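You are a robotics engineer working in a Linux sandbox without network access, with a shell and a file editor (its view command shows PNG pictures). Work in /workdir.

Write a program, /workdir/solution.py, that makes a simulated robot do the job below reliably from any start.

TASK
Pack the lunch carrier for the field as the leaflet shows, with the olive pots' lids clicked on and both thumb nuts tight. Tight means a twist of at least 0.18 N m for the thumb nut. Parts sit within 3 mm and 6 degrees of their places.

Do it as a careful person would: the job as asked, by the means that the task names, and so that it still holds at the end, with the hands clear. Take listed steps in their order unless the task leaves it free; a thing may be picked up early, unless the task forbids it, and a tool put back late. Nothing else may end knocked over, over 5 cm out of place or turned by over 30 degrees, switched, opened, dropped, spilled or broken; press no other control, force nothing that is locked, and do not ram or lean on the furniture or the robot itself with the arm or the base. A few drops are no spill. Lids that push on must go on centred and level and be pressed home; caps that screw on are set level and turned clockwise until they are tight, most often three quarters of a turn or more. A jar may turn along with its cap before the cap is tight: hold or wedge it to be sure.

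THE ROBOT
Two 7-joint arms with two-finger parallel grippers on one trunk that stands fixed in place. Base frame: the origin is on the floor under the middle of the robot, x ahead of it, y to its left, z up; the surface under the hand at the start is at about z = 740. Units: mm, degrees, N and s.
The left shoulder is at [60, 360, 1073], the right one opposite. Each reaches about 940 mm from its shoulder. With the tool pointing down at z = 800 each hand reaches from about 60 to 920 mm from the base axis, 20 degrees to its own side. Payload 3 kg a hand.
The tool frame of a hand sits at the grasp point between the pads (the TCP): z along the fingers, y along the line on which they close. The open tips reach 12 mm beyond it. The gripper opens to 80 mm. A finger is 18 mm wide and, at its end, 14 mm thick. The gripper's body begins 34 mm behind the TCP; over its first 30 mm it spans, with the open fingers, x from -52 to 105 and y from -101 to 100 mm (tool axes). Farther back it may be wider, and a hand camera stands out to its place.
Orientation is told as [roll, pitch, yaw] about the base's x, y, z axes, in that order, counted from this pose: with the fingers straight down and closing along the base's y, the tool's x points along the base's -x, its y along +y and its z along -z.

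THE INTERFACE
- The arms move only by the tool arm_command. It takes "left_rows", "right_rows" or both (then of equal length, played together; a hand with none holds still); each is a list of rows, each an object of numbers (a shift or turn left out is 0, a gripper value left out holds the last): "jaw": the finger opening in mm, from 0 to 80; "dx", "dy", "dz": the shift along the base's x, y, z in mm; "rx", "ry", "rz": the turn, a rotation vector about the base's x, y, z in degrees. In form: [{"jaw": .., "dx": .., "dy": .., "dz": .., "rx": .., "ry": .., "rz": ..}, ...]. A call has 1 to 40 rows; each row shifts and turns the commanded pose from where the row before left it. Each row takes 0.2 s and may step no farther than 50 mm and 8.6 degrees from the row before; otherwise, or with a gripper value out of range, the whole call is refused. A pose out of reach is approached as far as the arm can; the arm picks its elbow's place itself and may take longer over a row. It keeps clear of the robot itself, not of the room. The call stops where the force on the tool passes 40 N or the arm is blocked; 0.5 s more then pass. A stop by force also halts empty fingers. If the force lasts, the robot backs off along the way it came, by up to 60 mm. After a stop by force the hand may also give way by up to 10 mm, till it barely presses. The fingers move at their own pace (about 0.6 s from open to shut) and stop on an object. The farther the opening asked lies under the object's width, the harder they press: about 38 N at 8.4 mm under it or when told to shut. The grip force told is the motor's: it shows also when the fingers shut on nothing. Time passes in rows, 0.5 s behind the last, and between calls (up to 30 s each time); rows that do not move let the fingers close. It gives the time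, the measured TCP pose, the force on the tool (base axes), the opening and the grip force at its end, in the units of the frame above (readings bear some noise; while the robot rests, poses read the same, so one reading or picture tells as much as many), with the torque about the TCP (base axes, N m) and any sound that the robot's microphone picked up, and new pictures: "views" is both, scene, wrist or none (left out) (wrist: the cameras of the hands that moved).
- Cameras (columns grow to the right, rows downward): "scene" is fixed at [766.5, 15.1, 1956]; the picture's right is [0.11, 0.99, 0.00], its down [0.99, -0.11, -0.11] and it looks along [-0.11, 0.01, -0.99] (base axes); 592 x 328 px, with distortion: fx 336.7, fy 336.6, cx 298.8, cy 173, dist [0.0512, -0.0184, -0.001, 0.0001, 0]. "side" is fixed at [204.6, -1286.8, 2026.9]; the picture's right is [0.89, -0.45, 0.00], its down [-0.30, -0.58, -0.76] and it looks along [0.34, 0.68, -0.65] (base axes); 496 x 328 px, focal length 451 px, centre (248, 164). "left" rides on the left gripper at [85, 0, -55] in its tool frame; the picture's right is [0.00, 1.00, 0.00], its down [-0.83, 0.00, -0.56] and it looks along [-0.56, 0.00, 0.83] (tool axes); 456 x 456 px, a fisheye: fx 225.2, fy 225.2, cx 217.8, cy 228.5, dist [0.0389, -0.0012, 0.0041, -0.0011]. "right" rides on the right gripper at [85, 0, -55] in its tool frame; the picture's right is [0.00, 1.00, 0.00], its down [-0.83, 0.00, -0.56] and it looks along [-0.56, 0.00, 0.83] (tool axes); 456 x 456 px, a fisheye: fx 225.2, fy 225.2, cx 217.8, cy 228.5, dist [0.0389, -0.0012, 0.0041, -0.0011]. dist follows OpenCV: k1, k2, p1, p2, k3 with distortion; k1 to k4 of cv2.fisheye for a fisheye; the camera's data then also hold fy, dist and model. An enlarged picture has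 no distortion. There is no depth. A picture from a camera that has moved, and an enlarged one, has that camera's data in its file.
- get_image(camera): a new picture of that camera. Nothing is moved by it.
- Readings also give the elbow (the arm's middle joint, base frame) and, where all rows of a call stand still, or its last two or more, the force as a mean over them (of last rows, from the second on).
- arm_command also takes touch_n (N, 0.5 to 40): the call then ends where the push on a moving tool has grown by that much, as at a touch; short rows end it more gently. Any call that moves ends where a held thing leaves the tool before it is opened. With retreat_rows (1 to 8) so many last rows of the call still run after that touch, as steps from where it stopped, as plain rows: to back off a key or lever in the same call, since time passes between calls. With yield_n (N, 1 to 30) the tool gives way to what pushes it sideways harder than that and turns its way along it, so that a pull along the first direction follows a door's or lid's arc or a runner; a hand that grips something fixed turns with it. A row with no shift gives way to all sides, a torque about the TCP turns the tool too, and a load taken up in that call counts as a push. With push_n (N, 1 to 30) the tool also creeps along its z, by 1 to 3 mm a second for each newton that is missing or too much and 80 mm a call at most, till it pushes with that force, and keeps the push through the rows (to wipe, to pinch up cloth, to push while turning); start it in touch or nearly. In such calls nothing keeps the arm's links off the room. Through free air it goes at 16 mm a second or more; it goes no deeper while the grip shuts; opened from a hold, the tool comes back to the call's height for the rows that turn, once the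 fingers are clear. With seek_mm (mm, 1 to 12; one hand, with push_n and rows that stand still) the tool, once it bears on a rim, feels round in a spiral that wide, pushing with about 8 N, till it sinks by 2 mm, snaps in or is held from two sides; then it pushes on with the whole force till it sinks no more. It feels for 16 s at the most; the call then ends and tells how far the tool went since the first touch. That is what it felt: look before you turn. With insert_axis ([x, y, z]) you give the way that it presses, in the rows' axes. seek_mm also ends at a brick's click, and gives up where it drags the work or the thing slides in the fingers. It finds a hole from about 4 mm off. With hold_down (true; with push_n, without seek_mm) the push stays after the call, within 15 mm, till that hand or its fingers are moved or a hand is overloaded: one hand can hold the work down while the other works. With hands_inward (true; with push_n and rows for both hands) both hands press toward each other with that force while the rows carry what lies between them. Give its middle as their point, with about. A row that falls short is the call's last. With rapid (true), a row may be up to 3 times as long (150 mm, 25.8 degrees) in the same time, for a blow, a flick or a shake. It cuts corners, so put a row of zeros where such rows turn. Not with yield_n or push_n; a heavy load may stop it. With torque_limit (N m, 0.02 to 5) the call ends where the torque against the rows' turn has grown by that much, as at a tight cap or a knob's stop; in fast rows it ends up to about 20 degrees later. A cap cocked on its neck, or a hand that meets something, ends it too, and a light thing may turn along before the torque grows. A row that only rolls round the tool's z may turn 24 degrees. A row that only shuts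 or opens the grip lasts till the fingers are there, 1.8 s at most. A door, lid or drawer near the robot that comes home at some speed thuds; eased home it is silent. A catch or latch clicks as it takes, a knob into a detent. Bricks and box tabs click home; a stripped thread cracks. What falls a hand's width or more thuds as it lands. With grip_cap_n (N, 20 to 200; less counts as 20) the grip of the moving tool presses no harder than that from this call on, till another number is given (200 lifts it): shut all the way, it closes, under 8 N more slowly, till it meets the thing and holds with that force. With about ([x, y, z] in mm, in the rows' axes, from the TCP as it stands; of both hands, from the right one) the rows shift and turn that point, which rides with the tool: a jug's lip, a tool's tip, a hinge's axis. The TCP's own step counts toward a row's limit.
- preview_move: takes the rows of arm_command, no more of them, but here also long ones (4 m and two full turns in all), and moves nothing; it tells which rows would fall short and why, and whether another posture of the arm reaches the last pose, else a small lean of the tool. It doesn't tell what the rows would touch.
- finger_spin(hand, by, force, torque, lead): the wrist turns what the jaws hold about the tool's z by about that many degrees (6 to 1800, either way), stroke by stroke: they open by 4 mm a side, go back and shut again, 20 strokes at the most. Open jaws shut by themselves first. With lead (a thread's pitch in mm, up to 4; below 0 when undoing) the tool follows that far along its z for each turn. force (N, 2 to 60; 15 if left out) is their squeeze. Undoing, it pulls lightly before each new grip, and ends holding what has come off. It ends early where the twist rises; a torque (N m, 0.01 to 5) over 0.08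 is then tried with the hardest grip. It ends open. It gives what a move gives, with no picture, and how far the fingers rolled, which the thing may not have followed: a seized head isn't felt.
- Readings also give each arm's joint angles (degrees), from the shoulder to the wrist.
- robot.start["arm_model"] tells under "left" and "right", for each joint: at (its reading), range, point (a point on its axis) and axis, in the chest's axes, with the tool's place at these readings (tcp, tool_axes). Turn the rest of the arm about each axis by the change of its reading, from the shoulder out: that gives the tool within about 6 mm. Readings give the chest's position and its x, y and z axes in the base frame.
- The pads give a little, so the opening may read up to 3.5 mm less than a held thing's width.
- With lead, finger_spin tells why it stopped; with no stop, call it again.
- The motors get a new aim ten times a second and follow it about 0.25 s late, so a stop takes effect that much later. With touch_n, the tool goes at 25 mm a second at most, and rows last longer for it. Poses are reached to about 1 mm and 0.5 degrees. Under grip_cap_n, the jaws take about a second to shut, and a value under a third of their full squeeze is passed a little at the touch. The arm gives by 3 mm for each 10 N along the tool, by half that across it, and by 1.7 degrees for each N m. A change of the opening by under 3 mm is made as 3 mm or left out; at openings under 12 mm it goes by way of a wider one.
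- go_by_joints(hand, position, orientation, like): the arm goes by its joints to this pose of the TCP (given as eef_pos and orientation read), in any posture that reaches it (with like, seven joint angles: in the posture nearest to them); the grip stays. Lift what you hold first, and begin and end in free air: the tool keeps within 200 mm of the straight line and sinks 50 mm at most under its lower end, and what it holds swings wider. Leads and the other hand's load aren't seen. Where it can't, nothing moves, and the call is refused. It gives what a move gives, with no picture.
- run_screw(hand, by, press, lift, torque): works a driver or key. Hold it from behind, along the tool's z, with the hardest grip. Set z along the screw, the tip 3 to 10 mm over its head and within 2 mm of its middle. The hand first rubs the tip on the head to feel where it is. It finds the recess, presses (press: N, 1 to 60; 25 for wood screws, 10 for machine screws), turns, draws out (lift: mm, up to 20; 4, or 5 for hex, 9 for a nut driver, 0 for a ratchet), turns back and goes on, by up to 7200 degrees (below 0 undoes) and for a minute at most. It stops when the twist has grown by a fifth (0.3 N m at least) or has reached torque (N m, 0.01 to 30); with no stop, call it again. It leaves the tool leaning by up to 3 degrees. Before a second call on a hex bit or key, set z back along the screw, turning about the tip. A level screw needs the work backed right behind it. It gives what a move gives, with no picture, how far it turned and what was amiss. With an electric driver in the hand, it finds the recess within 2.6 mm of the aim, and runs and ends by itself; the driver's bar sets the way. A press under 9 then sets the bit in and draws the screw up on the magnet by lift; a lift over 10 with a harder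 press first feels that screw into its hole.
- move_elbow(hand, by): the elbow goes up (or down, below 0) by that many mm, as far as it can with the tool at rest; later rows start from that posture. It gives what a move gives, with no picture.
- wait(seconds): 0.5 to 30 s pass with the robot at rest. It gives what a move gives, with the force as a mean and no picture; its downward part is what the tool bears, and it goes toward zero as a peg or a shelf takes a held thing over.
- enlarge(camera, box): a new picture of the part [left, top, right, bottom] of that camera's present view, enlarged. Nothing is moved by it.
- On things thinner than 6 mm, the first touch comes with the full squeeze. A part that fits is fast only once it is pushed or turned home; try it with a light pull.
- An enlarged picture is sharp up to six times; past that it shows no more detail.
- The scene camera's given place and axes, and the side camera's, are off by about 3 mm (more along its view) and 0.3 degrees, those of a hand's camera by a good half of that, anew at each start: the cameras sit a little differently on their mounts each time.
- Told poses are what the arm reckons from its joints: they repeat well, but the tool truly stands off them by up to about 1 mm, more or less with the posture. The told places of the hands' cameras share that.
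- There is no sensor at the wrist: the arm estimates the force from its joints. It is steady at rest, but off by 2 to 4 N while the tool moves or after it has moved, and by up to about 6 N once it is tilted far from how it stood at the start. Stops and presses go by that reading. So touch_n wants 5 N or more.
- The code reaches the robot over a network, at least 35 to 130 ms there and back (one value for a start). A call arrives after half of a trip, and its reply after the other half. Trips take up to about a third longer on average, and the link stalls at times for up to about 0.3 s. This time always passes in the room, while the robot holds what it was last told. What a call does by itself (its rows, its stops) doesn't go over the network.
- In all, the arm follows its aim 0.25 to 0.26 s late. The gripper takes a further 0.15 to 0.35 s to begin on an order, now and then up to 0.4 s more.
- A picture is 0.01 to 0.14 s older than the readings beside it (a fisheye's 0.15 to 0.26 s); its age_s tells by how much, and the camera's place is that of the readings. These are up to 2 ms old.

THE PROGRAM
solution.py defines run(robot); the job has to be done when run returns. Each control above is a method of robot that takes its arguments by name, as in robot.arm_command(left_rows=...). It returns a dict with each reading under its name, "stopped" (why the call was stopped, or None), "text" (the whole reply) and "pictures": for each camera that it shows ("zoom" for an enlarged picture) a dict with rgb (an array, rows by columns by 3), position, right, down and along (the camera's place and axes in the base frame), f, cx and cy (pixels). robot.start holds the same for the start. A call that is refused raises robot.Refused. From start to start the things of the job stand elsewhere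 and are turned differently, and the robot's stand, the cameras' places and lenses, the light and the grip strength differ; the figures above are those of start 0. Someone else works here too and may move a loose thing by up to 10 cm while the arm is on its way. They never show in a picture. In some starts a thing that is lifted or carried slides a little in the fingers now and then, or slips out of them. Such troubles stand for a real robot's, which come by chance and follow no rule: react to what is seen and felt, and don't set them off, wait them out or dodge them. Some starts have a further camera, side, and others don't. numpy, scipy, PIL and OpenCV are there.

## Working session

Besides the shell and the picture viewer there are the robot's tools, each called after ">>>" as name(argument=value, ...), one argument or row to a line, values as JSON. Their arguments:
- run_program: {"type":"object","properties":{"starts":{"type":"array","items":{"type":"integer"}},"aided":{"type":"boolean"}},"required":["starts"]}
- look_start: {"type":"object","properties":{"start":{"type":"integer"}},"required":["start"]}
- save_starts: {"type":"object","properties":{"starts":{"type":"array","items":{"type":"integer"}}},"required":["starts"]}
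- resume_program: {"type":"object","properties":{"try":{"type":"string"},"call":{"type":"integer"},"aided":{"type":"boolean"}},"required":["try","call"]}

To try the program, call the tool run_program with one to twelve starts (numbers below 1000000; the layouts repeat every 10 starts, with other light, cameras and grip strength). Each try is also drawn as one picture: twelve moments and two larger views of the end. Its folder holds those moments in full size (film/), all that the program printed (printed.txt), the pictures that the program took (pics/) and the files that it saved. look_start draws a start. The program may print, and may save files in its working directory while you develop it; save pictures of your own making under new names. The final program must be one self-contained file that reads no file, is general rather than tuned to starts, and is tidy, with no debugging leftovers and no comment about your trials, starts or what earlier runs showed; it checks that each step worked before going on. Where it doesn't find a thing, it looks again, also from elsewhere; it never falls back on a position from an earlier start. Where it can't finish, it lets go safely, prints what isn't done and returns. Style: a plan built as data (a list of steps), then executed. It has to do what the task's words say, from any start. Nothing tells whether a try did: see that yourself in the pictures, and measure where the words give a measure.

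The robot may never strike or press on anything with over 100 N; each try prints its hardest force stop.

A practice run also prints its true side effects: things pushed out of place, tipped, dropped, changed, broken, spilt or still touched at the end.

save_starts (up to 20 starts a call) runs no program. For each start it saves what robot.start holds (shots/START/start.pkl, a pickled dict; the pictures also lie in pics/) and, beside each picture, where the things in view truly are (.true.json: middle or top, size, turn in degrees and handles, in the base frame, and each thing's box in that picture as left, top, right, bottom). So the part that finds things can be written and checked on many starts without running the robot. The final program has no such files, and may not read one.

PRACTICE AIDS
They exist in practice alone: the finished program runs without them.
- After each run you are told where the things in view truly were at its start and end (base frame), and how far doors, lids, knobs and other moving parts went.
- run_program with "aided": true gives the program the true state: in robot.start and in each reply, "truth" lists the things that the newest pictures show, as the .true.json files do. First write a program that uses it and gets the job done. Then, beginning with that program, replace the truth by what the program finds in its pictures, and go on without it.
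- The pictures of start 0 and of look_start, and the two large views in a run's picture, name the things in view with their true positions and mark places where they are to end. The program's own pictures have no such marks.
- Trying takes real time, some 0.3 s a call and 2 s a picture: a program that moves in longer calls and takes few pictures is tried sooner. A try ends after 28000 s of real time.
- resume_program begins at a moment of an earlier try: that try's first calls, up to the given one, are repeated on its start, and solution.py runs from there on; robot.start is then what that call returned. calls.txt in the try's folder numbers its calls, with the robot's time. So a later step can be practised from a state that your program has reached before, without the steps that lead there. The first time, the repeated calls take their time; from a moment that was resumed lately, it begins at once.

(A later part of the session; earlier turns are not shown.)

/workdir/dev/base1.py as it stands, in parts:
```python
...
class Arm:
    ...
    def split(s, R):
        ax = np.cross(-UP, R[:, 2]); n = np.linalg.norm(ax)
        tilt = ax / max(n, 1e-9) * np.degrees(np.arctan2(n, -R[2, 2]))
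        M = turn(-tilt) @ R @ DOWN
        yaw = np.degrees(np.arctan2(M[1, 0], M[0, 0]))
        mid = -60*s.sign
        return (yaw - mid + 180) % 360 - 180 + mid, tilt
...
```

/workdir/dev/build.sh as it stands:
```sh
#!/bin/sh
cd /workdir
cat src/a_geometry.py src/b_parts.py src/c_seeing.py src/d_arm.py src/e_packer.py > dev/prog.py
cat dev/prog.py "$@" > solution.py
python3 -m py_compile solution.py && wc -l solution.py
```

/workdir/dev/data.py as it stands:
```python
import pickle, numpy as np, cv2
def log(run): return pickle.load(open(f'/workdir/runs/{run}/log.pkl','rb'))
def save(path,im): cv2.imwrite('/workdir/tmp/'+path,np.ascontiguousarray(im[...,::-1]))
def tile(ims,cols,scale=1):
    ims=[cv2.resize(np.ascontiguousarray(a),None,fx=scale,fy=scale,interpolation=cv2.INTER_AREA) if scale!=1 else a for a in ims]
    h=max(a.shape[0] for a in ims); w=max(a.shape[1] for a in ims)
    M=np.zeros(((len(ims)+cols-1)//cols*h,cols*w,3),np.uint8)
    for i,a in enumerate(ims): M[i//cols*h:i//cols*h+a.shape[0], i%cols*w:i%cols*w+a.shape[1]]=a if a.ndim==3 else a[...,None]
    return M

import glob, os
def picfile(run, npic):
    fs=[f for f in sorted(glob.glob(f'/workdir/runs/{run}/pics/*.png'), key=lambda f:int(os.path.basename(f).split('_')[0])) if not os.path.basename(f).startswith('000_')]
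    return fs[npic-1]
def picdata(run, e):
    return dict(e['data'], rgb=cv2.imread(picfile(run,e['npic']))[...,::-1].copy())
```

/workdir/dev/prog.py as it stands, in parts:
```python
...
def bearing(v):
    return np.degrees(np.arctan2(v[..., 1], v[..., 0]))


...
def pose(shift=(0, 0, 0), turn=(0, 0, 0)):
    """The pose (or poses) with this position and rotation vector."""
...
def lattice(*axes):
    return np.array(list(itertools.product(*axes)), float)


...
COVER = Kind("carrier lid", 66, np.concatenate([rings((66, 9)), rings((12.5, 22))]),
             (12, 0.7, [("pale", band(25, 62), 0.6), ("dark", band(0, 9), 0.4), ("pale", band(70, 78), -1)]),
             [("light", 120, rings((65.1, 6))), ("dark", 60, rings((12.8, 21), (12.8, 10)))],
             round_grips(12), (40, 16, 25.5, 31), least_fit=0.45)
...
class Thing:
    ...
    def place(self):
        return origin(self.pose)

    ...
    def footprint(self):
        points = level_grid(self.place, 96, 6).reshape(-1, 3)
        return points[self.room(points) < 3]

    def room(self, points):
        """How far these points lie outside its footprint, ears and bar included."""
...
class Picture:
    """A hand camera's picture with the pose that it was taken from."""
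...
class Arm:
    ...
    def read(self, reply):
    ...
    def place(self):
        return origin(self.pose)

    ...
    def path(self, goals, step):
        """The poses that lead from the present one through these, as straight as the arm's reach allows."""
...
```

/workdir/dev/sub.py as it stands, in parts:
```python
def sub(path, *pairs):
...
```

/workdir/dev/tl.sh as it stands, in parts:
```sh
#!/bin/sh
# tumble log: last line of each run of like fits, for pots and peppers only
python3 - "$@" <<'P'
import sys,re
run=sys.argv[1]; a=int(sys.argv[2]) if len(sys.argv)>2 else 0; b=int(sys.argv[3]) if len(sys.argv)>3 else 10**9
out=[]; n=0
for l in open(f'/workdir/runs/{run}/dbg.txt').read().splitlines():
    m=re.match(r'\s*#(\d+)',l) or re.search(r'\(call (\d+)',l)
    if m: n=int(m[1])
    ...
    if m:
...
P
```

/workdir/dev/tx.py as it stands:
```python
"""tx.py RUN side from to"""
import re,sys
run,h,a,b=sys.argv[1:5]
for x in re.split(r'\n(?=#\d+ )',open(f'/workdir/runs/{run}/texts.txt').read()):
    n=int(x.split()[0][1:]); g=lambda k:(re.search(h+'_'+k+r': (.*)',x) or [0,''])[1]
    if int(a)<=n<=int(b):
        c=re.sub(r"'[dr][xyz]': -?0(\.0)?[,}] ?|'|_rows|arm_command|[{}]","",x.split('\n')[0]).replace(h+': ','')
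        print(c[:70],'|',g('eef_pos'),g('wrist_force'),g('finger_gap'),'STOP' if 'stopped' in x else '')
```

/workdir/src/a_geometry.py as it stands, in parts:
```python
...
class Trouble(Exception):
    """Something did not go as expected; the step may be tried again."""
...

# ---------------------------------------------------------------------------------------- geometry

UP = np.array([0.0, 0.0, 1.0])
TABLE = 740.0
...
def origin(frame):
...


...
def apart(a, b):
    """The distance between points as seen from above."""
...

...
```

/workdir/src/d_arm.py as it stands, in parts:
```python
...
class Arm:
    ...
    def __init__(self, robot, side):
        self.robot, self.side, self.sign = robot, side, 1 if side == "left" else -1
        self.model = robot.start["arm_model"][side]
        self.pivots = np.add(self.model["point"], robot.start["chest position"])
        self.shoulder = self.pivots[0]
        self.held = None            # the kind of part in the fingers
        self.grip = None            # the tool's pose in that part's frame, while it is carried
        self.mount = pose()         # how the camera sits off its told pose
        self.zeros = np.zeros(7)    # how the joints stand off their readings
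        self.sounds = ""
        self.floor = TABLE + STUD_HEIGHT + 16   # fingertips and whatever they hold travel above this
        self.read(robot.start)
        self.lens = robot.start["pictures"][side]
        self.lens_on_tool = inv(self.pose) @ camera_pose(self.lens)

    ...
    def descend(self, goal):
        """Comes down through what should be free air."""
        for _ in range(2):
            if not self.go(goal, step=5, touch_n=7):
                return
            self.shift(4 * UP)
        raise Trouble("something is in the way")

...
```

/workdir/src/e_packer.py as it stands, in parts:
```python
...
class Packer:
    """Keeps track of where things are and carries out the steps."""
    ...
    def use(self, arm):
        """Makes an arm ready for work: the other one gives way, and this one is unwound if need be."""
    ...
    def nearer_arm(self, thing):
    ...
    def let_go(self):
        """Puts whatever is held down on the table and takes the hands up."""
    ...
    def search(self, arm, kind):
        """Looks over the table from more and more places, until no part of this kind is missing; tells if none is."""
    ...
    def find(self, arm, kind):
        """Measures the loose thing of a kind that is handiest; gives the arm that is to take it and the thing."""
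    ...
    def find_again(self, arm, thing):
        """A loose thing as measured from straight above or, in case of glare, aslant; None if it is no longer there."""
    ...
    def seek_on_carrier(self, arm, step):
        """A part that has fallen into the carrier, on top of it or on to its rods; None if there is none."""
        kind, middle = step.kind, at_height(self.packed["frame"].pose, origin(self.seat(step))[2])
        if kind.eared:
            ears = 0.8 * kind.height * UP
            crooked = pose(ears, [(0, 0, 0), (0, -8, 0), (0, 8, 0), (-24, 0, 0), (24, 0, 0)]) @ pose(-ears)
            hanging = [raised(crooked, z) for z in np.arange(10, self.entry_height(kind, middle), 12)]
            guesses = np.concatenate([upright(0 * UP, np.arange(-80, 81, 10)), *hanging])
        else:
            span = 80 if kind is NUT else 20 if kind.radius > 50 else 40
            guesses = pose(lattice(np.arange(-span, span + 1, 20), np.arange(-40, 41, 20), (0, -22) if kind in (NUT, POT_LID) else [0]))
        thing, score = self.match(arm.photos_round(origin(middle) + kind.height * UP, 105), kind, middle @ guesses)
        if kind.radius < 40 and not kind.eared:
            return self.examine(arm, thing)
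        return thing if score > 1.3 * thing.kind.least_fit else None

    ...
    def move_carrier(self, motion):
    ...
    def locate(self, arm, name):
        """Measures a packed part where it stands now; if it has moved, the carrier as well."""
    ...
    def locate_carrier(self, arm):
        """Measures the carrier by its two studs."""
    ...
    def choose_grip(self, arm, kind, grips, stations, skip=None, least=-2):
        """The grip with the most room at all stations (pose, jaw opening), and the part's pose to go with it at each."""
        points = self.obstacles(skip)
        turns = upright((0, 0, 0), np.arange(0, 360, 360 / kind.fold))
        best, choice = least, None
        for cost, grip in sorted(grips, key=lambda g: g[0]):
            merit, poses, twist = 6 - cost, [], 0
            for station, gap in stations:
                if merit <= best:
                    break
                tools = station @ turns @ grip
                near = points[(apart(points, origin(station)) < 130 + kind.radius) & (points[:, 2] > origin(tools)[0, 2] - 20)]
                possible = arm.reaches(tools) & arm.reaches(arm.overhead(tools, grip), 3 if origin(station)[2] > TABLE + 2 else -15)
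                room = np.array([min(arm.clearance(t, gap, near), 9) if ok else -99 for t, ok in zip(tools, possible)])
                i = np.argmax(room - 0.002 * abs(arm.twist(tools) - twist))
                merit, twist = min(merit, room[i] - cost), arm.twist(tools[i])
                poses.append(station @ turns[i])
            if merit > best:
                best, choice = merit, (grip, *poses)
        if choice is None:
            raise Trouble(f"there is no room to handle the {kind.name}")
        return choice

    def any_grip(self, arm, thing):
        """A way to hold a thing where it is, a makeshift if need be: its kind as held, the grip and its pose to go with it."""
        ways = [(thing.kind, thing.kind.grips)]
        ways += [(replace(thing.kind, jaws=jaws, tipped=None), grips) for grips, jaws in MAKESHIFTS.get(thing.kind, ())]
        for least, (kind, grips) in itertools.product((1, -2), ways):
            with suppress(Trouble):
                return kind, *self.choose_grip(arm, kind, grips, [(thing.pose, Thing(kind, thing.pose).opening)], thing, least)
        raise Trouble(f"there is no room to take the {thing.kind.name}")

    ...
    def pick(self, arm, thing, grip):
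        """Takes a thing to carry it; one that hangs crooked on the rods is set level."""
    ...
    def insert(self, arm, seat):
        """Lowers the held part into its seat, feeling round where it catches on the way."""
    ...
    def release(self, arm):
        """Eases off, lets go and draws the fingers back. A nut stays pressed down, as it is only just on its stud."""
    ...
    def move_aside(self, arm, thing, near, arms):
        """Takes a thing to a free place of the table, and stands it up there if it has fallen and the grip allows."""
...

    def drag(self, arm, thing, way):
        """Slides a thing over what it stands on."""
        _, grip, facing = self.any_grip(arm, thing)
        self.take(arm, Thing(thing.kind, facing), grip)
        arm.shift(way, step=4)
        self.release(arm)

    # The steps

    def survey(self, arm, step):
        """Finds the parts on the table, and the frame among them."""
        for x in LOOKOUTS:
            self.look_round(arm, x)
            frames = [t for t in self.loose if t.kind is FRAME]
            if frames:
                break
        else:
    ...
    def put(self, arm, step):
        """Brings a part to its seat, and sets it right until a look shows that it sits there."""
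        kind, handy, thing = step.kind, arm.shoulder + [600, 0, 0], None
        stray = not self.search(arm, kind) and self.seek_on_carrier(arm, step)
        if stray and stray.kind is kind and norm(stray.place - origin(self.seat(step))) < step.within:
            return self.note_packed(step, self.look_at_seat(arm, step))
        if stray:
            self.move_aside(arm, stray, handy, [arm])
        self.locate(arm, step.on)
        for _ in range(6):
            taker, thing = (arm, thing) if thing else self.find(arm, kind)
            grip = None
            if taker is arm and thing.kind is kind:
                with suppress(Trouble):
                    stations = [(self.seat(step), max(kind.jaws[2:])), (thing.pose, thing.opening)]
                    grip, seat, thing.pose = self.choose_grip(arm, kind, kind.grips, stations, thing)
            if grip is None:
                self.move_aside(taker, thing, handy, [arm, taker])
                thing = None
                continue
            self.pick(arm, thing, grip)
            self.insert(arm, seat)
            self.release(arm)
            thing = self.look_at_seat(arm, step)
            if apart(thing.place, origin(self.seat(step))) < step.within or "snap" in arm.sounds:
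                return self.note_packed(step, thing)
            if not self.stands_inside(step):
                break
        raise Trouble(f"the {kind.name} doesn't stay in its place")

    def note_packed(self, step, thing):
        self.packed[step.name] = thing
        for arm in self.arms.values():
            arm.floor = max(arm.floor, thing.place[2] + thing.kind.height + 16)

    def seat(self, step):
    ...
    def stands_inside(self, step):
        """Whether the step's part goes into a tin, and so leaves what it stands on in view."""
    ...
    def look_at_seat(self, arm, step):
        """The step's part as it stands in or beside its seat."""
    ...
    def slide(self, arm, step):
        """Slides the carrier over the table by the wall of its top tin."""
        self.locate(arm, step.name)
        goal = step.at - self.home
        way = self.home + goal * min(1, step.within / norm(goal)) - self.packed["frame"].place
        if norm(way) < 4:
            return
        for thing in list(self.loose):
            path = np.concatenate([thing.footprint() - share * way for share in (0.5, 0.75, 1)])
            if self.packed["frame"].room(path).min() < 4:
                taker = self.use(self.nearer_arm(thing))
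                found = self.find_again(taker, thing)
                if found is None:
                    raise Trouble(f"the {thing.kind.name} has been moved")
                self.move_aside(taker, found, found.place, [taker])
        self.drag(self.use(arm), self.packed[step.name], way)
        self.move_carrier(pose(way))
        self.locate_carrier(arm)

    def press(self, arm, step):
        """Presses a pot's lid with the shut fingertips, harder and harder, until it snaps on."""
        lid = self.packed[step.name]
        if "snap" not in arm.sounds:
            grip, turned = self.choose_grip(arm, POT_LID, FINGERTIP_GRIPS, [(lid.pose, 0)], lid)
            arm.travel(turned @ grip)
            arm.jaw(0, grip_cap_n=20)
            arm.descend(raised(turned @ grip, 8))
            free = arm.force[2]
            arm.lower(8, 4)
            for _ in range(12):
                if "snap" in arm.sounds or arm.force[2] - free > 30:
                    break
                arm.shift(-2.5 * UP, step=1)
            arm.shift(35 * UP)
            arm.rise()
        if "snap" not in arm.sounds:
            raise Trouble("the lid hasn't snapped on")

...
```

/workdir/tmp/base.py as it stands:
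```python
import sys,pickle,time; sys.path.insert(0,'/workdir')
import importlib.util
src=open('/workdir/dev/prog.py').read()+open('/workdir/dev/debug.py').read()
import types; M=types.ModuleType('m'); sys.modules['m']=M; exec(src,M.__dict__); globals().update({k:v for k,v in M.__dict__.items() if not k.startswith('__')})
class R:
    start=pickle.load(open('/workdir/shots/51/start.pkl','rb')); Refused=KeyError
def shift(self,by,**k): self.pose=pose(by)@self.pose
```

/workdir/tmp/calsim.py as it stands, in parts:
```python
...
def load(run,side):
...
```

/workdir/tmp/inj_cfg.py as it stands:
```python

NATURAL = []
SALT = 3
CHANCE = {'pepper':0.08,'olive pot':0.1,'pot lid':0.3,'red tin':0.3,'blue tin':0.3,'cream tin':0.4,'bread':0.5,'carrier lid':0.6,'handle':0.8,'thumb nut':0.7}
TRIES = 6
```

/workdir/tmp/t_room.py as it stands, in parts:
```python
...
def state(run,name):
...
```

```bash
cd /workdir && cat dev/raw.py | head -12; grep "MATCHES.append" dev/debug.py; ls runs/053_start66/pics | sed -n 168,173p
```

```text
import sys,json; sys.path.insert(0,'/workdir/dev')
from data import *
def load(run,n):
    f=picfile(run,n); d=json.load(open(f[:-4]+'.json')); d['rgb']=cv2.imread(f)[...,::-1].copy(); return d
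if __name__=='__main__':
    cols,size=int(sys.argv[1]),int(sys.argv[2]); ims=[]
    for a in sys.argv[3:]:
        if 'start' in a: run=a; continue
        im=cv2.imread(picfile(run,int(a)))[...,::-1]; s=size/im.shape[0]; im=cv2.resize(im,None,fx=s,fy=s,interpolation=cv2.INTER_AREA); cv2.putText(im,run[-2:]+':'+a,(3,14),0,0.5,(255,255,0),1); ims.append(im)
    save('m.png',tile(ims,cols))
    MATCHES.append(dict(npic=STATE["npic"], n=STATE["calls"], name=label(kind), guesses=np.array(guesses), truth=STATE["reply"].get("truth"), pics=[dict(npic=STATE["npic"] - len(pictures) + 1 + i, camera=p.camera, data={k: v for k, v in p.data.items() if k != "rgb"}) for i, p in enumerate(pictures)]))
220_zoom.png
222_zoom.json
222_zoom.png
224_left.json
224_left.png
225_zoom.json
```

```bash
cd /workdir && cat > tmp/t_seek.py <<'E'
exec(open('/workdir/tmp/t_room.py').read().split("if __name__")[0])
sys.path.insert(0,'/workdir/dev')
from data import picfile
M.fit=M._fit; Packer.match=M._match
def pics(run,m):
    return [Picture(dict(p['data'],rgb=cv2.imread(picfile(run,p['npic']))[...,::-1].copy()),p['camera']) for p in m['pics']]
for run,name in (('053_start65','put blue tin'),('053_start66','put cream tin'),('053_start67','put cream tin'),('053_start64','put blue tin'),('053_start62','put handle')):
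    p,arm,step=state(run,name)
    for m in pickle.load(open(f'/workdir/runs/{run}/matches.pkl','rb')):
        if m['name']!=step.kind.name: continue
        P=pics(run,m); arm.photos_round=lambda *a:P
        mm=Packer.match
        def spy(self,*a):
            t,s=mm(self,*a); print(run,m['npic'],round(s,2),t.place.round(1),round(bearing(t.pose[:3,0])),round(np.degrees(np.arccos(min(1,t.pose[2,2]))))); return t,s
        Packer.match=spy; r=p.seek_on_carrier(arm,step); Packer.match=mm
E
python3 tmp/t_seek.py
```

```text
053_start65 91 0.22 [786.1  13.7 811.4] -90 20
053_start65 129 0.25 [782.7   7.3 809.5] -91 16
053_start65 149 0.23 [786.1  10.3 812.3] -80 20
053_start65 169 0.25 [783.1   6.1 811. ] -91 16
053_start65 207 0.23 [787.8  11.6 812.8] -90 23
053_start66 172 0.22 [762.1   5.3 880.3] -91 7
053_start66 209 0.23 [769.2   5.  878.9] -94 7
053_start66 247 0.24 [769.1  -0.1 873.8] -94 12
053_start66 285 0.24 [769.6   0.9 874.7] -94 11
053_start66 323 0.24 [769.2   5.1 879.7] -94 7
053_start64 90 0.62 [761.3  11.3 861.4] -90 12
053_start62 231 0.48 [777.1   2.8 919.3] -89 0
```

```bash
cd /workdir/dev && python3 - <<'E'
from sub import sub
sub('e_packer.py',
 ('pose(ears, [(0, 0, 0), (0, -8, 0), (0, 8, 0), (-24, 0, 0), (24, 0, 0)]) @ pose(-ears)','pose(ears, [*lattice([0], (-24, -8, 0, 8, 24), [0]), (-24, 0, 0), (24, 0, 0)]) @ pose(-ears)'))
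E
cd /workdir; dev/build.sh dev/debug.py dev/inject.py tmp/inj_cfg.py; python3 tmp/t_seek.py
```

```text
1628 solution.py
053_start65 91 0.62 [771.7  22.  816.3] -88 25
053_start65 129 0.63 [771.8  22.1 816.1] -88 25
053_start65 149 0.62 [772.3  21.8 816. ] -88 24
053_start65 169 0.62 [772.6  21.6 815.8] -88 24
053_start65 207 0.62 [772.3  21.3 815.9] -88 24
053_start66 172 0.36 [763.6 -15.9 859.5] -93 25
053_start66 209 0.51 [762.5 -15.6 859.8] -94 26
053_start66 247 0.33 [767.1 -12.4 862.1] -92 23
053_start66 285 0.5 [762.9 -15.9 859.7] -94 26
053_start66 323 0.51 [762.4 -15.7 859.9] -94 26
053_start64 90 0.62 [761.3  11.3 861.4] -90 12
053_start62 231 0.48 [777.1   2.8 919.3] -89 0
```

>>> run_program(
  starts=[62,65,66,68],
  aided=true,
)

```text
start 62: the program ran to its end; ended at 1654 s after 854 calls; force stops 0; side effects: none; picture: runs/054_start62/film.png
truly, at the start (base frame, mm): carrier frame middle [810.0, 20.0, 835.0], turned -90.0 degrees; red lunch tin middle [852.0, 233.0, 767.0], turned -81.0 degrees; stuffed pepper middle [609.0, 353.0, 759.0], turned -105.0 degrees; stuffed pepper middle [620.0, 273.0, 759.0], turned -85.0 degrees; stuffed pepper middle [611.0, 205.0, 759.0], turned -53.0 degrees; stuffed pepper middle [591.0, 97.0, 759.0], turned -62.0 degrees; blue lunch tin middle [821.0, -187.0, 767.0], turned -95.0 degrees; olive pot middle [598.0, -140.0, 754.0], turned -92.0 degrees; olive pot middle [667.0, -187.0, 754.0], turned -102.0 degrees; cream lunch tin middle [800.0, 452.0, 767.0], turned 24.0 degrees; sesame bread ring middle [618.0, -17.0, 752.0], turned -77.0 degrees; carrier lid middle [832.0, -388.0, 751.0], turned -102.0 degrees; carrier handle middle [710.0, 165.0, 761.0], turned -95.0 degrees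; olive pot lid middle [585.0, -273.0, 745.0], turned -94.0 degrees; olive pot lid middle [667.0, -280.0, 745.0], turned -76.0 degrees; thumb nut middle [614.0, -369.0, 746.0], turned -107.0 degrees
truly, at the end (base frame, mm): carrier frame middle [776.0, 4.0, 835.0], turned -88.0 degrees; red lunch tin middle [775.0, 4.0, 772.0], turned -88.0 degrees; stuffed pepper middle [751.0, -22.0, 771.0], turned -108.0 degrees; stuffed pepper middle [801.0, 32.0, 771.0], turned -61.0 degrees; stuffed pepper middle [802.0, -21.0, 771.0], turned -69.0 degrees; blue lunch tin middle [777.0, 5.0, 822.0], turned -88.0 degrees; olive pot middle [778.0, -27.0, 816.0], turned -90.0 degrees; olive pot middle [775.0, 37.0, 816.0], turned -11.0 degrees; cream lunch tin middle [776.0, 4.0, 872.0], turned -88.0 degrees; sesame bread ring middle [777.0, 3.0, 864.0], turned -79.0 degrees; carrier lid middle [776.0, 4.0, 906.0], turned -45.0 degrees; carrier handle middle [661.0, 30.0, 749.0], turned -91.0 degrees; olive pot lid middle [778.0, -27.0, 828.0], turned -82.0 degrees; olive pot lid middle [775.0, 37.0, 828.0], turned -73.0 degrees; thumb nut middle [614.0, -369.0, 746.0], turned -107.0 degrees; thumb nut middle [665.0, -381.0, 746.0], turned -68.0 degrees
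andle: there is no room to take the handle
put handle: there is no room to take the handle
gave up on: put handle
Not done: put handle; put left nut; tighten left nut; put right nut; tighten right nut
calls 854 real 1254 clock 1653.9

start 65: the program ran to its end; ended at 3338 s after 1338 calls; force stops 0; side effects: none; picture: runs/054_start65/film.png
truly, at the start (base frame, mm): carrier frame middle [810.0, 20.0, 835.0], turned -90.0 degrees; red lunch tin middle [846.0, 258.0, 767.0], turned -85.0 degrees; stuffed pepper middle [630.0, 368.0, 759.0], turned -96.0 degrees; stuffed pepper middle [600.0, 299.0, 759.0], turned -102.0 degrees; stuffed pepper middle [692.0, 299.0, 759.0], turned -72.0 degrees; stuffed pepper middle [630.0, 137.0, 759.0], turned -48.0 degrees; blue lunch tin middle [848.0, -185.0, 767.0], turned -88.0 degrees; olive pot middle [631.0, -198.0, 754.0], turned -91.0 degrees; olive pot middle [732.0, -204.0, 754.0], turned -107.0 degrees; cream lunch tin middle [789.0, 454.0, 767.0], turned 10.0 degrees; sesame bread ring middle [660.0, -50.0, 752.0], turned -105.0 degrees; carrier lid middle [802.0, -393.0, 751.0], turned -89.0 degrees; carrier handle middle [700.0, 131.0, 761.0], turned -81.0 degrees; olive pot lid middle [599.0, -290.0, 745.0], turned -99.0 degrees; olive pot lid middle [688.0, -298.0, 745.0], turned -89.0 degrees; thumb nut middle [635.0, -412.0, 746.0], turned -109.0 degrees
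truly, at the end (base frame, mm): carrier frame middle [781.0, 8.0, 835.0], turned -83.0 degrees; red lunch tin middle [781.0, 8.0, 772.0], turned -83.0 degrees; stuffed pepper middle [752.0, 30.0, 771.0], turned -119.0 degrees; stuffed pepper middle [759.0, -21.0, 771.0], turned 126.0 degrees; stuffed pepper middle [804.0, 36.0, 771.0], turned -84.0 degrees; stuffed pepper middle [811.0, -15.0, 771.0], turned -51.0 degrees; blue lunch tin middle [781.0, 8.0, 822.0], turned -82.0 degrees; olive pot middle [777.0, 39.0, 816.0], turned -74.0 degrees; olive pot middle [785.0, -22.0, 816.0], turned -106.0 degrees; cream lunch tin middle [781.0, 8.0, 872.0], turned -82.0 degrees; sesame bread ring middle [780.0, 8.0, 864.0], turned -79.0 degrees; carrier lid middle [782.0, 8.0, 906.0], turned -42.0 degrees; carrier handle middle [782.0, 7.0, 938.0], turned -83.0 degrees; olive pot lid middle [785.0, -22.0, 828.0], turned -77.0 degrees; olive pot lid middle [777.0, 39.0, 828.0], turned -61.0 degrees; thumb nut middle [791.0, -71.0, 928.0], turned -170.0 degrees
NJ pepper
put left pot: INJ olive pot
put right pot: INJ olive pot
put right pot's lid: INJ pot lid
put bread: INJ bread
put handle: INJ handle
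put left nut: INJ thumb nut
put right nut: INJ thumb nut
calls 1338 real 3268 clock 3337.9

start 66: the program ran to its end; ended at 2356 s after 1187 calls; force stops 0; side effects: none; picture: runs/054_start66/film.png
truly, at the start (base frame, mm): carrier frame middle [810.0, 20.0, 835.0], turned -90.0 degrees; red lunch tin middle [823.0, 232.0, 767.0], turned -88.0 degrees; stuffed pepper middle [689.0, 281.0, 759.0], turned -82.0 degrees; stuffed pepper middle [598.0, 270.0, 759.0], turned -71.0 degrees; stuffed pepper middle [592.0, 199.0, 759.0], turned -43.0 degrees; stuffed pepper middle [601.0, 98.0, 759.0], turned -9.0 degrees; blue lunch tin middle [851.0, -192.0, 767.0], turned -89.0 degrees; olive pot middle [604.0, -209.0, 754.0], turned -86.0 degrees; olive pot middle [700.0, -206.0, 754.0], turned -87.0 degrees; cream lunch tin middle [859.0, 417.0, 767.0], turned 3.0 degrees; sesame bread ring middle [634.0, -65.0, 752.0], turned -72.0 degrees; carrier lid middle [824.0, -415.0, 751.0], turned -99.0 degrees; carrier handle middle [699.0, 127.0, 761.0], turned -78.0 degrees; olive pot lid middle [615.0, -280.0, 745.0], turned -90.0 degrees; olive pot lid middle [704.0, -290.0, 745.0], turned -83.0 degrees; thumb nut middle [696.0, -414.0, 746.0], turned -97.0 degrees
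truly, at the end (base frame, mm): carrier frame middle [777.0, 4.0, 835.0], turned -90.0 degrees; red lunch tin middle [776.0, 5.0, 772.0], turned -90.0 degrees; stuffed pepper middle [750.0, -22.0, 771.0], turned -107.0 degrees; stuffed pepper middle [750.0, 31.0, 771.0], turned -91.0 degrees; stuffed pepper middle [802.0, 31.0, 771.0], turned -53.0 degrees; stuffed pepper middle [801.0, -20.0, 771.0], turned -14.0 degrees; blue lunch tin middle [777.0, 4.0, 822.0], turned -90.0 degrees; olive pot middle [777.0, -27.0, 816.0], turned -78.0 degrees; olive pot middle [777.0, 35.0, 816.0], turned -71.0 degrees; cream lunch tin middle [776.0, 4.0, 872.0], turned 90.0 degrees; sesame bread ring middle [777.0, 4.0, 864.0], turned -140.0 degrees; carrier lid middle [776.0, 4.0, 906.0], turned -59.0 degrees; carrier handle middle [777.0, 5.0, 938.0], turned -90.0 degrees; olive pot lid middle [777.0, 35.0, 828.0], turned -68.0 degrees; olive pot lid middle [777.0, -27.0, 828.0], turned 88.0 degrees; thumb nut middle [696.0, -414.0, 746.0], turned -97.0 degrees
eft nut: there is no room to take the thumb nut
put left nut: there is no room to take the thumb nut
gave up on: put left nut
Not done: put left nut; tighten left nut; put right nut; tighten right nut
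calls 1187 real 1822 clock 2355.8

start 68: the program ran to its end; ended at 2511 s after 1042 calls; force stops 0; side effects: none; picture: runs/054_start68/film.png
truly, at the start (base frame, mm): carrier frame middle [810.0, 20.0, 835.0], turned -90.0 degrees; red lunch tin middle [850.0, 239.0, 767.0], turned -105.0 degrees; stuffed pepper middle [581.0, 349.0, 759.0], turned -68.0 degrees; stuffed pepper middle [685.0, 327.0, 759.0], turned -92.0 degrees; stuffed pepper middle [642.0, 201.0, 759.0], turned -18.0 degrees; stuffed pepper middle [656.0, 118.0, 759.0], turned -3.0 degrees; blue lunch tin middle [815.0, -180.0, 767.0], turned -90.0 degrees; olive pot middle [620.0, -189.0, 754.0], turned -116.0 degrees; olive pot middle [693.0, -177.0, 754.0], turned -92.0 degrees; cream lunch tin middle [854.0, 439.0, 767.0], turned -1.0 degrees; sesame bread ring middle [630.0, -59.0, 752.0], turned -105.0 degrees; carrier lid middle [812.0, -395.0, 751.0], turned -92.0 degrees; carrier handle middle [707.0, 122.0, 761.0], turned -91.0 degrees; olive pot lid middle [584.0, -268.0, 745.0], turned -89.0 degrees; olive pot lid middle [675.0, -272.0, 745.0], turned -81.0 degrees; thumb nut middle [604.0, -370.0, 746.0], turned -114.0 degrees
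truly, at the end (base frame, mm): carrier frame middle [779.0, 3.0, 835.0], turned -92.0 degrees; red lunch tin middle [779.0, 3.0, 772.0], turned -92.0 degrees; stuffed pepper middle [754.0, 30.0, 771.0], turned -95.0 degrees; stuffed pepper middle [752.0, -21.0, 771.0], turned -125.0 degrees; stuffed pepper middle [806.0, 29.0, 771.0], turned -30.0 degrees; stuffed pepper middle [803.0, -24.0, 771.0], turned -10.0 degrees; blue lunch tin middle [779.0, 2.0, 822.0], turned -92.0 degrees; olive pot middle [779.0, 34.0, 816.0], turned -49.0 degrees; cream lunch tin middle [779.0, 2.0, 872.0], turned -92.0 degrees; sesame bread ring middle [780.0, 3.0, 864.0], turned -134.0 degrees; carrier lid middle [780.0, 2.0, 906.0], turned -54.0 degrees; carrier handle middle [779.0, 2.0, 938.0], turned 87.0 degrees; olive pot lid middle [779.0, 34.0, 828.0], turned -63.0 degrees; thumb nut middle [782.0, 82.0, 928.0], turned -86.0 degrees; thumb nut middle [775.0, -76.0, 928.0], turned -55.0 degrees
put near left pepper: INJ pepper
put right pot's lid: the pot lid has been moved
put bread: INJ bread
put handle: INJ handle
put right nut: INJ thumb nut
calls 1042 real 2386 clock 2510.7
```

```bash
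cd /workdir && cp -r src tmp/src_054 && cd dev && python3 - <<'E'
from sub import sub
sub('a_geometry.py',('''

# ---------------------------------------------------------------------------------------- geometry''','''

class NoRoom(Trouble):
    """Other things are in the hand's way."""


# ---------------------------------------------------------------------------------------- geometry'''))
sub('d_arm.py',('raise Trouble("something is in the way")','raise NoRoom("something is in the way")'))
sub('e_packer.py',
 ('raise Trouble(f"there is no room to handle','raise NoRoom(f"there is no room to handle'),
 ('raise Trouble(f"there is no room to take','raise NoRoom(f"there is no room to take'),
 ('''    # The steps
''','''    def drag_carrier(self, arm, goal):
        """Clears the carrier's way to a place and slides it there by its uppermost part."""
        way = goal - self.packed["frame"].place
        if norm(way) < 4:
            return
        for thing in list(self.loose):
            path = np.concatenate([thing.footprint() - share * way for share in (0.5, 0.75, 1)])
            if self.packed["frame"].room(path).min() < 4:
                self.clear_away(thing)
        self.drag(self.use(arm), [t for t in self.packed.values() if t.kind.eared or t.kind is COVER][-1], way)
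        self.move_carrier(pose(way))
        self.locate_carrier(arm)

    def clear_away(self, thing):
        arm = self.use(self.nearer_arm(thing))
        found = self.find_again(arm, thing)
        if found is None:
            raise Trouble(f"the {thing.kind.name} has been moved")
        self.move_aside(arm, found, found.place, [arm])

    def make_room(self, thing):
        """Clears away a thing that lies too close to the carrier, which is slid to the other side meanwhile."""
        self.let_go()
        stand = self.packed["frame"].place.copy()
        arm = self.arms["left" if thing.place[1] < stand[1] else "right"]
        self.drag_carrier(arm, stand + [0, 90 * arm.sign, 0])
        self.clear_away(thing)
        self.drag_carrier(arm, stand)

    def fetch(self, arm, step, thing=None):
        """Picks up the step's part (or this one) and gives its seat, turned to suit the grip.

        A part that this arm can't take straight to its seat is first brought to a handier place.
        """
        for _ in range(5):
            taker, thing = (arm, thing) if thing else self.find(arm, step.kind)
            grip = None
            if taker is arm and thing.kind is step.kind:
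                with suppress(NoRoom):
                    stations = [(self.seat(step), max(step.kind.jaws[2:])), (thing.pose, thing.opening)]
                    grip, seat, thing.pose = self.choose_grip(arm, step.kind, step.kind.grips, stations, thing)
            try:
                if grip is not None:
                    self.pick(arm, thing, grip)
                    return seat
                self.move_aside(taker, thing, arm.handy_place, [arm, taker])
            except NoRoom:
                if thing not in self.loose or self.packed["frame"].room(thing.place) > 80:
                    raise
                self.make_room(thing)
            thing = None
        raise Trouble(f"the {step.kind.name} can't be brought to its seat")

    # The steps
'''),
 (('        kind, handy, thing = step.kind','    def note_packed'),
'''        stray = not self.search(arm, step.kind) and self.seek_on_carrier(arm, step)
        if stray and stray.kind is step.kind and norm(stray.place - origin(self.seat(step))) < step.within:
            return self.note_packed(step, self.look_at_seat(arm, step))
        if stray:
            self.move_aside(arm, stray, arm.handy_place, [arm])
        self.locate(arm, step.on)
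        thing = None
        for _ in range(4):
            self.insert(arm, self.fetch(arm, step, thing))
            self.release(arm)
            thing = self.look_at_seat(arm, step)
            if apart(thing.place, origin(self.seat(step))) < step.within or "snap" in arm.sounds:
                return self.note_packed(step, thing)
            if not self.stands_inside(step):
                break
        raise Trouble(f"the {step.kind.name} doesn't stay in its place")

'''),
 (('        way = self.home + goal * min','    def press'),
'''        self.drag_carrier(arm, self.home + goal * min(1, step.within / norm(goal)))

'''))
sub('d_arm.py',('''        self.held = None   ''','''        self.handy_place = self.shoulder + [600, 0, 0]
        self.held = None   '''))
E
cd /workdir; cat dev/resume.py; grep -n "INJECT\|== put .*nut\|== put handle" runs/054_start62/dbg.txt runs/054_start66/dbg.txt runs/053_start63/dbg.txt | grep "nut\|handle" | cut -c1-100; for r in 054_start62 054_start66 053_start63; do grep -n "^#[0-9]* wait" runs/$r/texts.txt | tail -1; done
```

```text
"""python3 dev/resume.py RUN 'step' ['stop at step'] -> builds solution.py that resumes there"""
import sys, pickle, os
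run, step = sys.argv[1:3]
snap = [s for s in pickle.load(open(f'/workdir/runs/{run}/snaps.pkl', 'rb')) if s['step'] == step][0]
open('/workdir/tmp/resume_state.py', 'w').write(f"\nRESUME = {snap!r}\nSTOP_AT = {(sys.argv[3:] or [None])[0]!r}\n")
os.system('/workdir/dev/build.sh dev/debug.py tmp/resume_state.py ' + ' '.join(sys.argv[4:]))
print('try runs/' + run, 'call', snap['call'])
runs/054_start62/dbg.txt:450:== put handle (call 785)
runs/054_start62/dbg.txt:457:  INJECT handle short 16
runs/054_start66/dbg.txt:650:== put handle (call 999)
runs/054_start66/dbg.txt:657:  INJECT handle short 53
runs/054_start66/dbg.txt:706:== put left nut (call 1108)
runs/054_start66/dbg.txt:722:  INJECT thumb nut short 9
runs/053_start63/dbg.txt:535:== put handle (call 878)
runs/053_start63/dbg.txt:542:  INJECT handle over 27
runs/053_start63/dbg.txt:594:== put left nut (call 997)
runs/053_start63/dbg.txt:609:  INJECT thumb nut over 45
runs/053_start63/dbg.txt:684:== put right nut (call 1223)
runs/053_start63/dbg.txt:692:  INJECT thumb nut short 35
14278:#805 wait {'seconds': 1.5}
19569:#1150 wait {'seconds': 1.5}
21227:#1246 wait {'seconds': 1.5}
```

```bash
cd /workdir && python3 dev/resume.py 054_start62 'put handle' 'put left nut'; sed -n 803,807p runs/054_start62/calls.txt | cut -c1-100
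```

```text
1633 solution.py
try runs/054_start62 call 785
803 1566.0 s arm_command
804 1567.2 s arm_command
805 1569.3 s wait
806 1569.4 s get_image
807 1573.8 s arm_command
```

>>> resume_program(
  try="runs/054_start62",
  call=805,
  aided=true,
)

```text
start 62: the program ran to its end; ended at 1763 s after 99 calls; force stops 0; side effects: none; picture: runs/055_start62/film.png
truly, at the start (base frame, mm): carrier frame middle [810.0, 20.0, 835.0], turned -90.0 degrees; red lunch tin middle [852.0, 233.0, 767.0], turned -81.0 degrees; stuffed pepper middle [609.0, 353.0, 759.0], turned -105.0 degrees; stuffed pepper middle [620.0, 273.0, 759.0], turned -85.0 degrees; stuffed pepper middle [611.0, 205.0, 759.0], turned -53.0 degrees; stuffed pepper middle [591.0, 97.0, 759.0], turned -62.0 degrees; blue lunch tin middle [821.0, -187.0, 767.0], turned -95.0 degrees; olive pot middle [598.0, -140.0, 754.0], turned -92.0 degrees; olive pot middle [667.0, -187.0, 754.0], turned -102.0 degrees; cream lunch tin middle [800.0, 452.0, 767.0], turned 24.0 degrees; sesame bread ring middle [618.0, -17.0, 752.0], turned -77.0 degrees; carrier lid middle [832.0, -388.0, 751.0], turned -102.0 degrees; carrier handle middle [710.0, 165.0, 761.0], turned -95.0 degrees; olive pot lid middle [585.0, -273.0, 745.0], turned -94.0 degrees; olive pot lid middle [667.0, -280.0, 745.0], turned -76.0 degrees; thumb nut middle [614.0, -369.0, 746.0], turned -107.0 degrees
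truly, at the end (base frame, mm): carrier frame middle [778.0, -2.0, 835.0], turned -86.0 degrees; red lunch tin middle [778.0, -2.0, 772.0], turned -86.0 degrees; stuffed pepper middle [754.0, -29.0, 771.0], turned -106.0 degrees; stuffed pepper middle [803.0, 26.0, 771.0], turned -59.0 degrees; stuffed pepper middle [806.0, -26.0, 771.0], turned -67.0 degrees; blue lunch tin middle [778.0, -2.0, 822.0], turned -86.0 degrees; olive pot middle [781.0, -34.0, 816.0], turned -89.0 degrees; olive pot middle [776.0, 29.0, 816.0], turned -9.0 degrees; cream lunch tin middle [778.0, -1.0, 872.0], turned -86.0 degrees; sesame bread ring middle [779.0, -2.0, 864.0], turned -78.0 degrees; carrier lid middle [777.0, 0.0, 906.0], turned -46.0 degrees; carrier handle middle [778.0, -3.0, 938.0], turned -86.0 degrees; olive pot lid middle [781.0, -34.0, 828.0], turned -80.0 degrees; olive pot lid middle [776.0, 29.0, 828.0], turned -71.0 degrees; thumb nut middle [614.0, -369.0, 746.0], turned -107.0 degrees; thumb nut middle [665.0, -381.0, 746.0], turned -68.0 degrees
Traceback (most recent call last):
SystemError: stopped as asked
calls 884 real 196 clock None
```

```bash
cd /workdir && dev/tl.sh 055_start62 | head -20; python3 dev/tx.py 055_start62 right 786 884 | grep -E "dy: -?(8|9)[0-9]\.[0-9], ,|dy: -?90" | head; python3 dev/resume.py 053_start63 'put right nut' 'none'
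```

```text
== put handle (call 788)
  #794 new [] gone [('handle', 710, 167)]
  #796 new [('fallen handle', 675, 32)] gone []
  #798 new [] gone [('fallen handle', 675, 32)]
  #800 new [('fallen handle', 675, 31)] gone []
  grip carrier lid [([72.0, -5.0, -0.0], 30.8)]
  grip fallen handle [([-91.0, -0.0, 0.0], 7.6)]
  grip fallen handle [([-90.0, 0.0, 55.0], 99.0)]
  grip fallen handle [([-90.0, -0.0, 0.0], 70.8)]
  grip carrier lid [([67.0, -0.0, 0.0], 30.8)]
  #863 new [('handle', 608, 71)] gone [('fallen handle', 610, 71)]
  grip handle [([-86.0, -0.0, 5.0], 26.1), ([-93.0, -0.0, 5.0], 21.6)]
Traceback (most recent call last):
  File "solution.py", line 1624, in run
    try: _run(Spy(robot))
         ~~~~^^^^^^^^^^^^
  File "solution.py", line 1483, in run
    packer.do(left[0])
    ~~~~~~~~~^^^^^^^^^
  File "solution.py", line 1585, in do
#812  (23, dy: -90.0, , None) | [776.8, -82.9, 919.0] [0.4, 5.0, -0.4] 25.3 
#853  (22, dx: -0.9, dy: 86.0, , None) | [778.5, 2.8, 918.5] [1.3, -5.3, 1.1] 25.3 
1633 solution.py
try runs/053_start63 call 1223
```

>>> resume_program(
  try="runs/053_start63",
  call=1246,
  aided=true,
)

```text
start 63: the program ran to its end; ended at 3318 s after 192 calls; force stops 0; side effects: none; picture: runs/056_start63/film.png
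truly, at the start (base frame, mm): carrier frame middle [810.0, 20.0, 835.0], turned -90.0 degrees; red lunch tin middle [816.0, 222.0, 767.0], turned -88.0 degrees; stuffed pepper middle [666.0, 391.0, 759.0], turned -69.0 degrees; stuffed pepper middle [604.0, 282.0, 759.0], turned -31.0 degrees; stuffed pepper middle [696.0, 285.0, 759.0], turned -55.0 degrees; stuffed pepper middle [610.0, 135.0, 759.0], turned -61.0 degrees; blue lunch tin middle [819.0, -182.0, 767.0], turned -88.0 degrees; olive pot middle [620.0, -208.0, 754.0], turned -96.0 degrees; olive pot middle [697.0, -189.0, 754.0], turned -96.0 degrees; cream lunch tin middle [815.0, 455.0, 767.0], turned 8.0 degrees; sesame bread ring middle [658.0, -61.0, 752.0], turned -60.0 degrees; carrier lid middle [838.0, -392.0, 751.0], turned -87.0 degrees; carrier handle middle [683.0, 135.0, 761.0], turned -95.0 degrees; olive pot lid middle [603.0, -310.0, 745.0], turned -98.0 degrees; olive pot lid middle [684.0, -292.0, 745.0], turned -83.0 degrees; thumb nut middle [637.0, -426.0, 746.0], turned -122.0 degrees
truly, at the end (base frame, mm): carrier frame middle [778.0, 7.0, 835.0], turned -90.0 degrees; red lunch tin middle [778.0, 6.0, 772.0], turned -90.0 degrees; stuffed pepper middle [751.0, 32.0, 771.0], turned -97.0 degrees; stuffed pepper middle [752.0, -19.0, 771.0], turned -56.0 degrees; stuffed pepper middle [803.0, 32.0, 771.0], turned -75.0 degrees; stuffed pepper middle [804.0, -20.0, 771.0], turned -67.0 degrees; blue lunch tin middle [779.0, 6.0, 822.0], turned -90.0 degrees; olive pot middle [779.0, -25.0, 816.0], turned -90.0 degrees; olive pot middle [780.0, 38.0, 816.0], turned -81.0 degrees; cream lunch tin middle [778.0, 7.0, 872.0], turned 90.0 degrees; sesame bread ring middle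 [779.0, 6.0, 864.0], turned -60.0 degrees; carrier lid middle [779.0, 7.0, 906.0], turned -41.0 degrees; carrier handle middle [778.0, 7.0, 938.0], turned -90.0 degrees; olive pot lid middle [779.0, -25.0, 828.0], turned -83.0 degrees; olive pot lid middle [780.0, 38.0, 828.0], turned -57.0 degrees; thumb nut middle [777.0, -72.0, 928.0], turned -105.0 degrees

calls 1415 real 650 clock 3317.8
```

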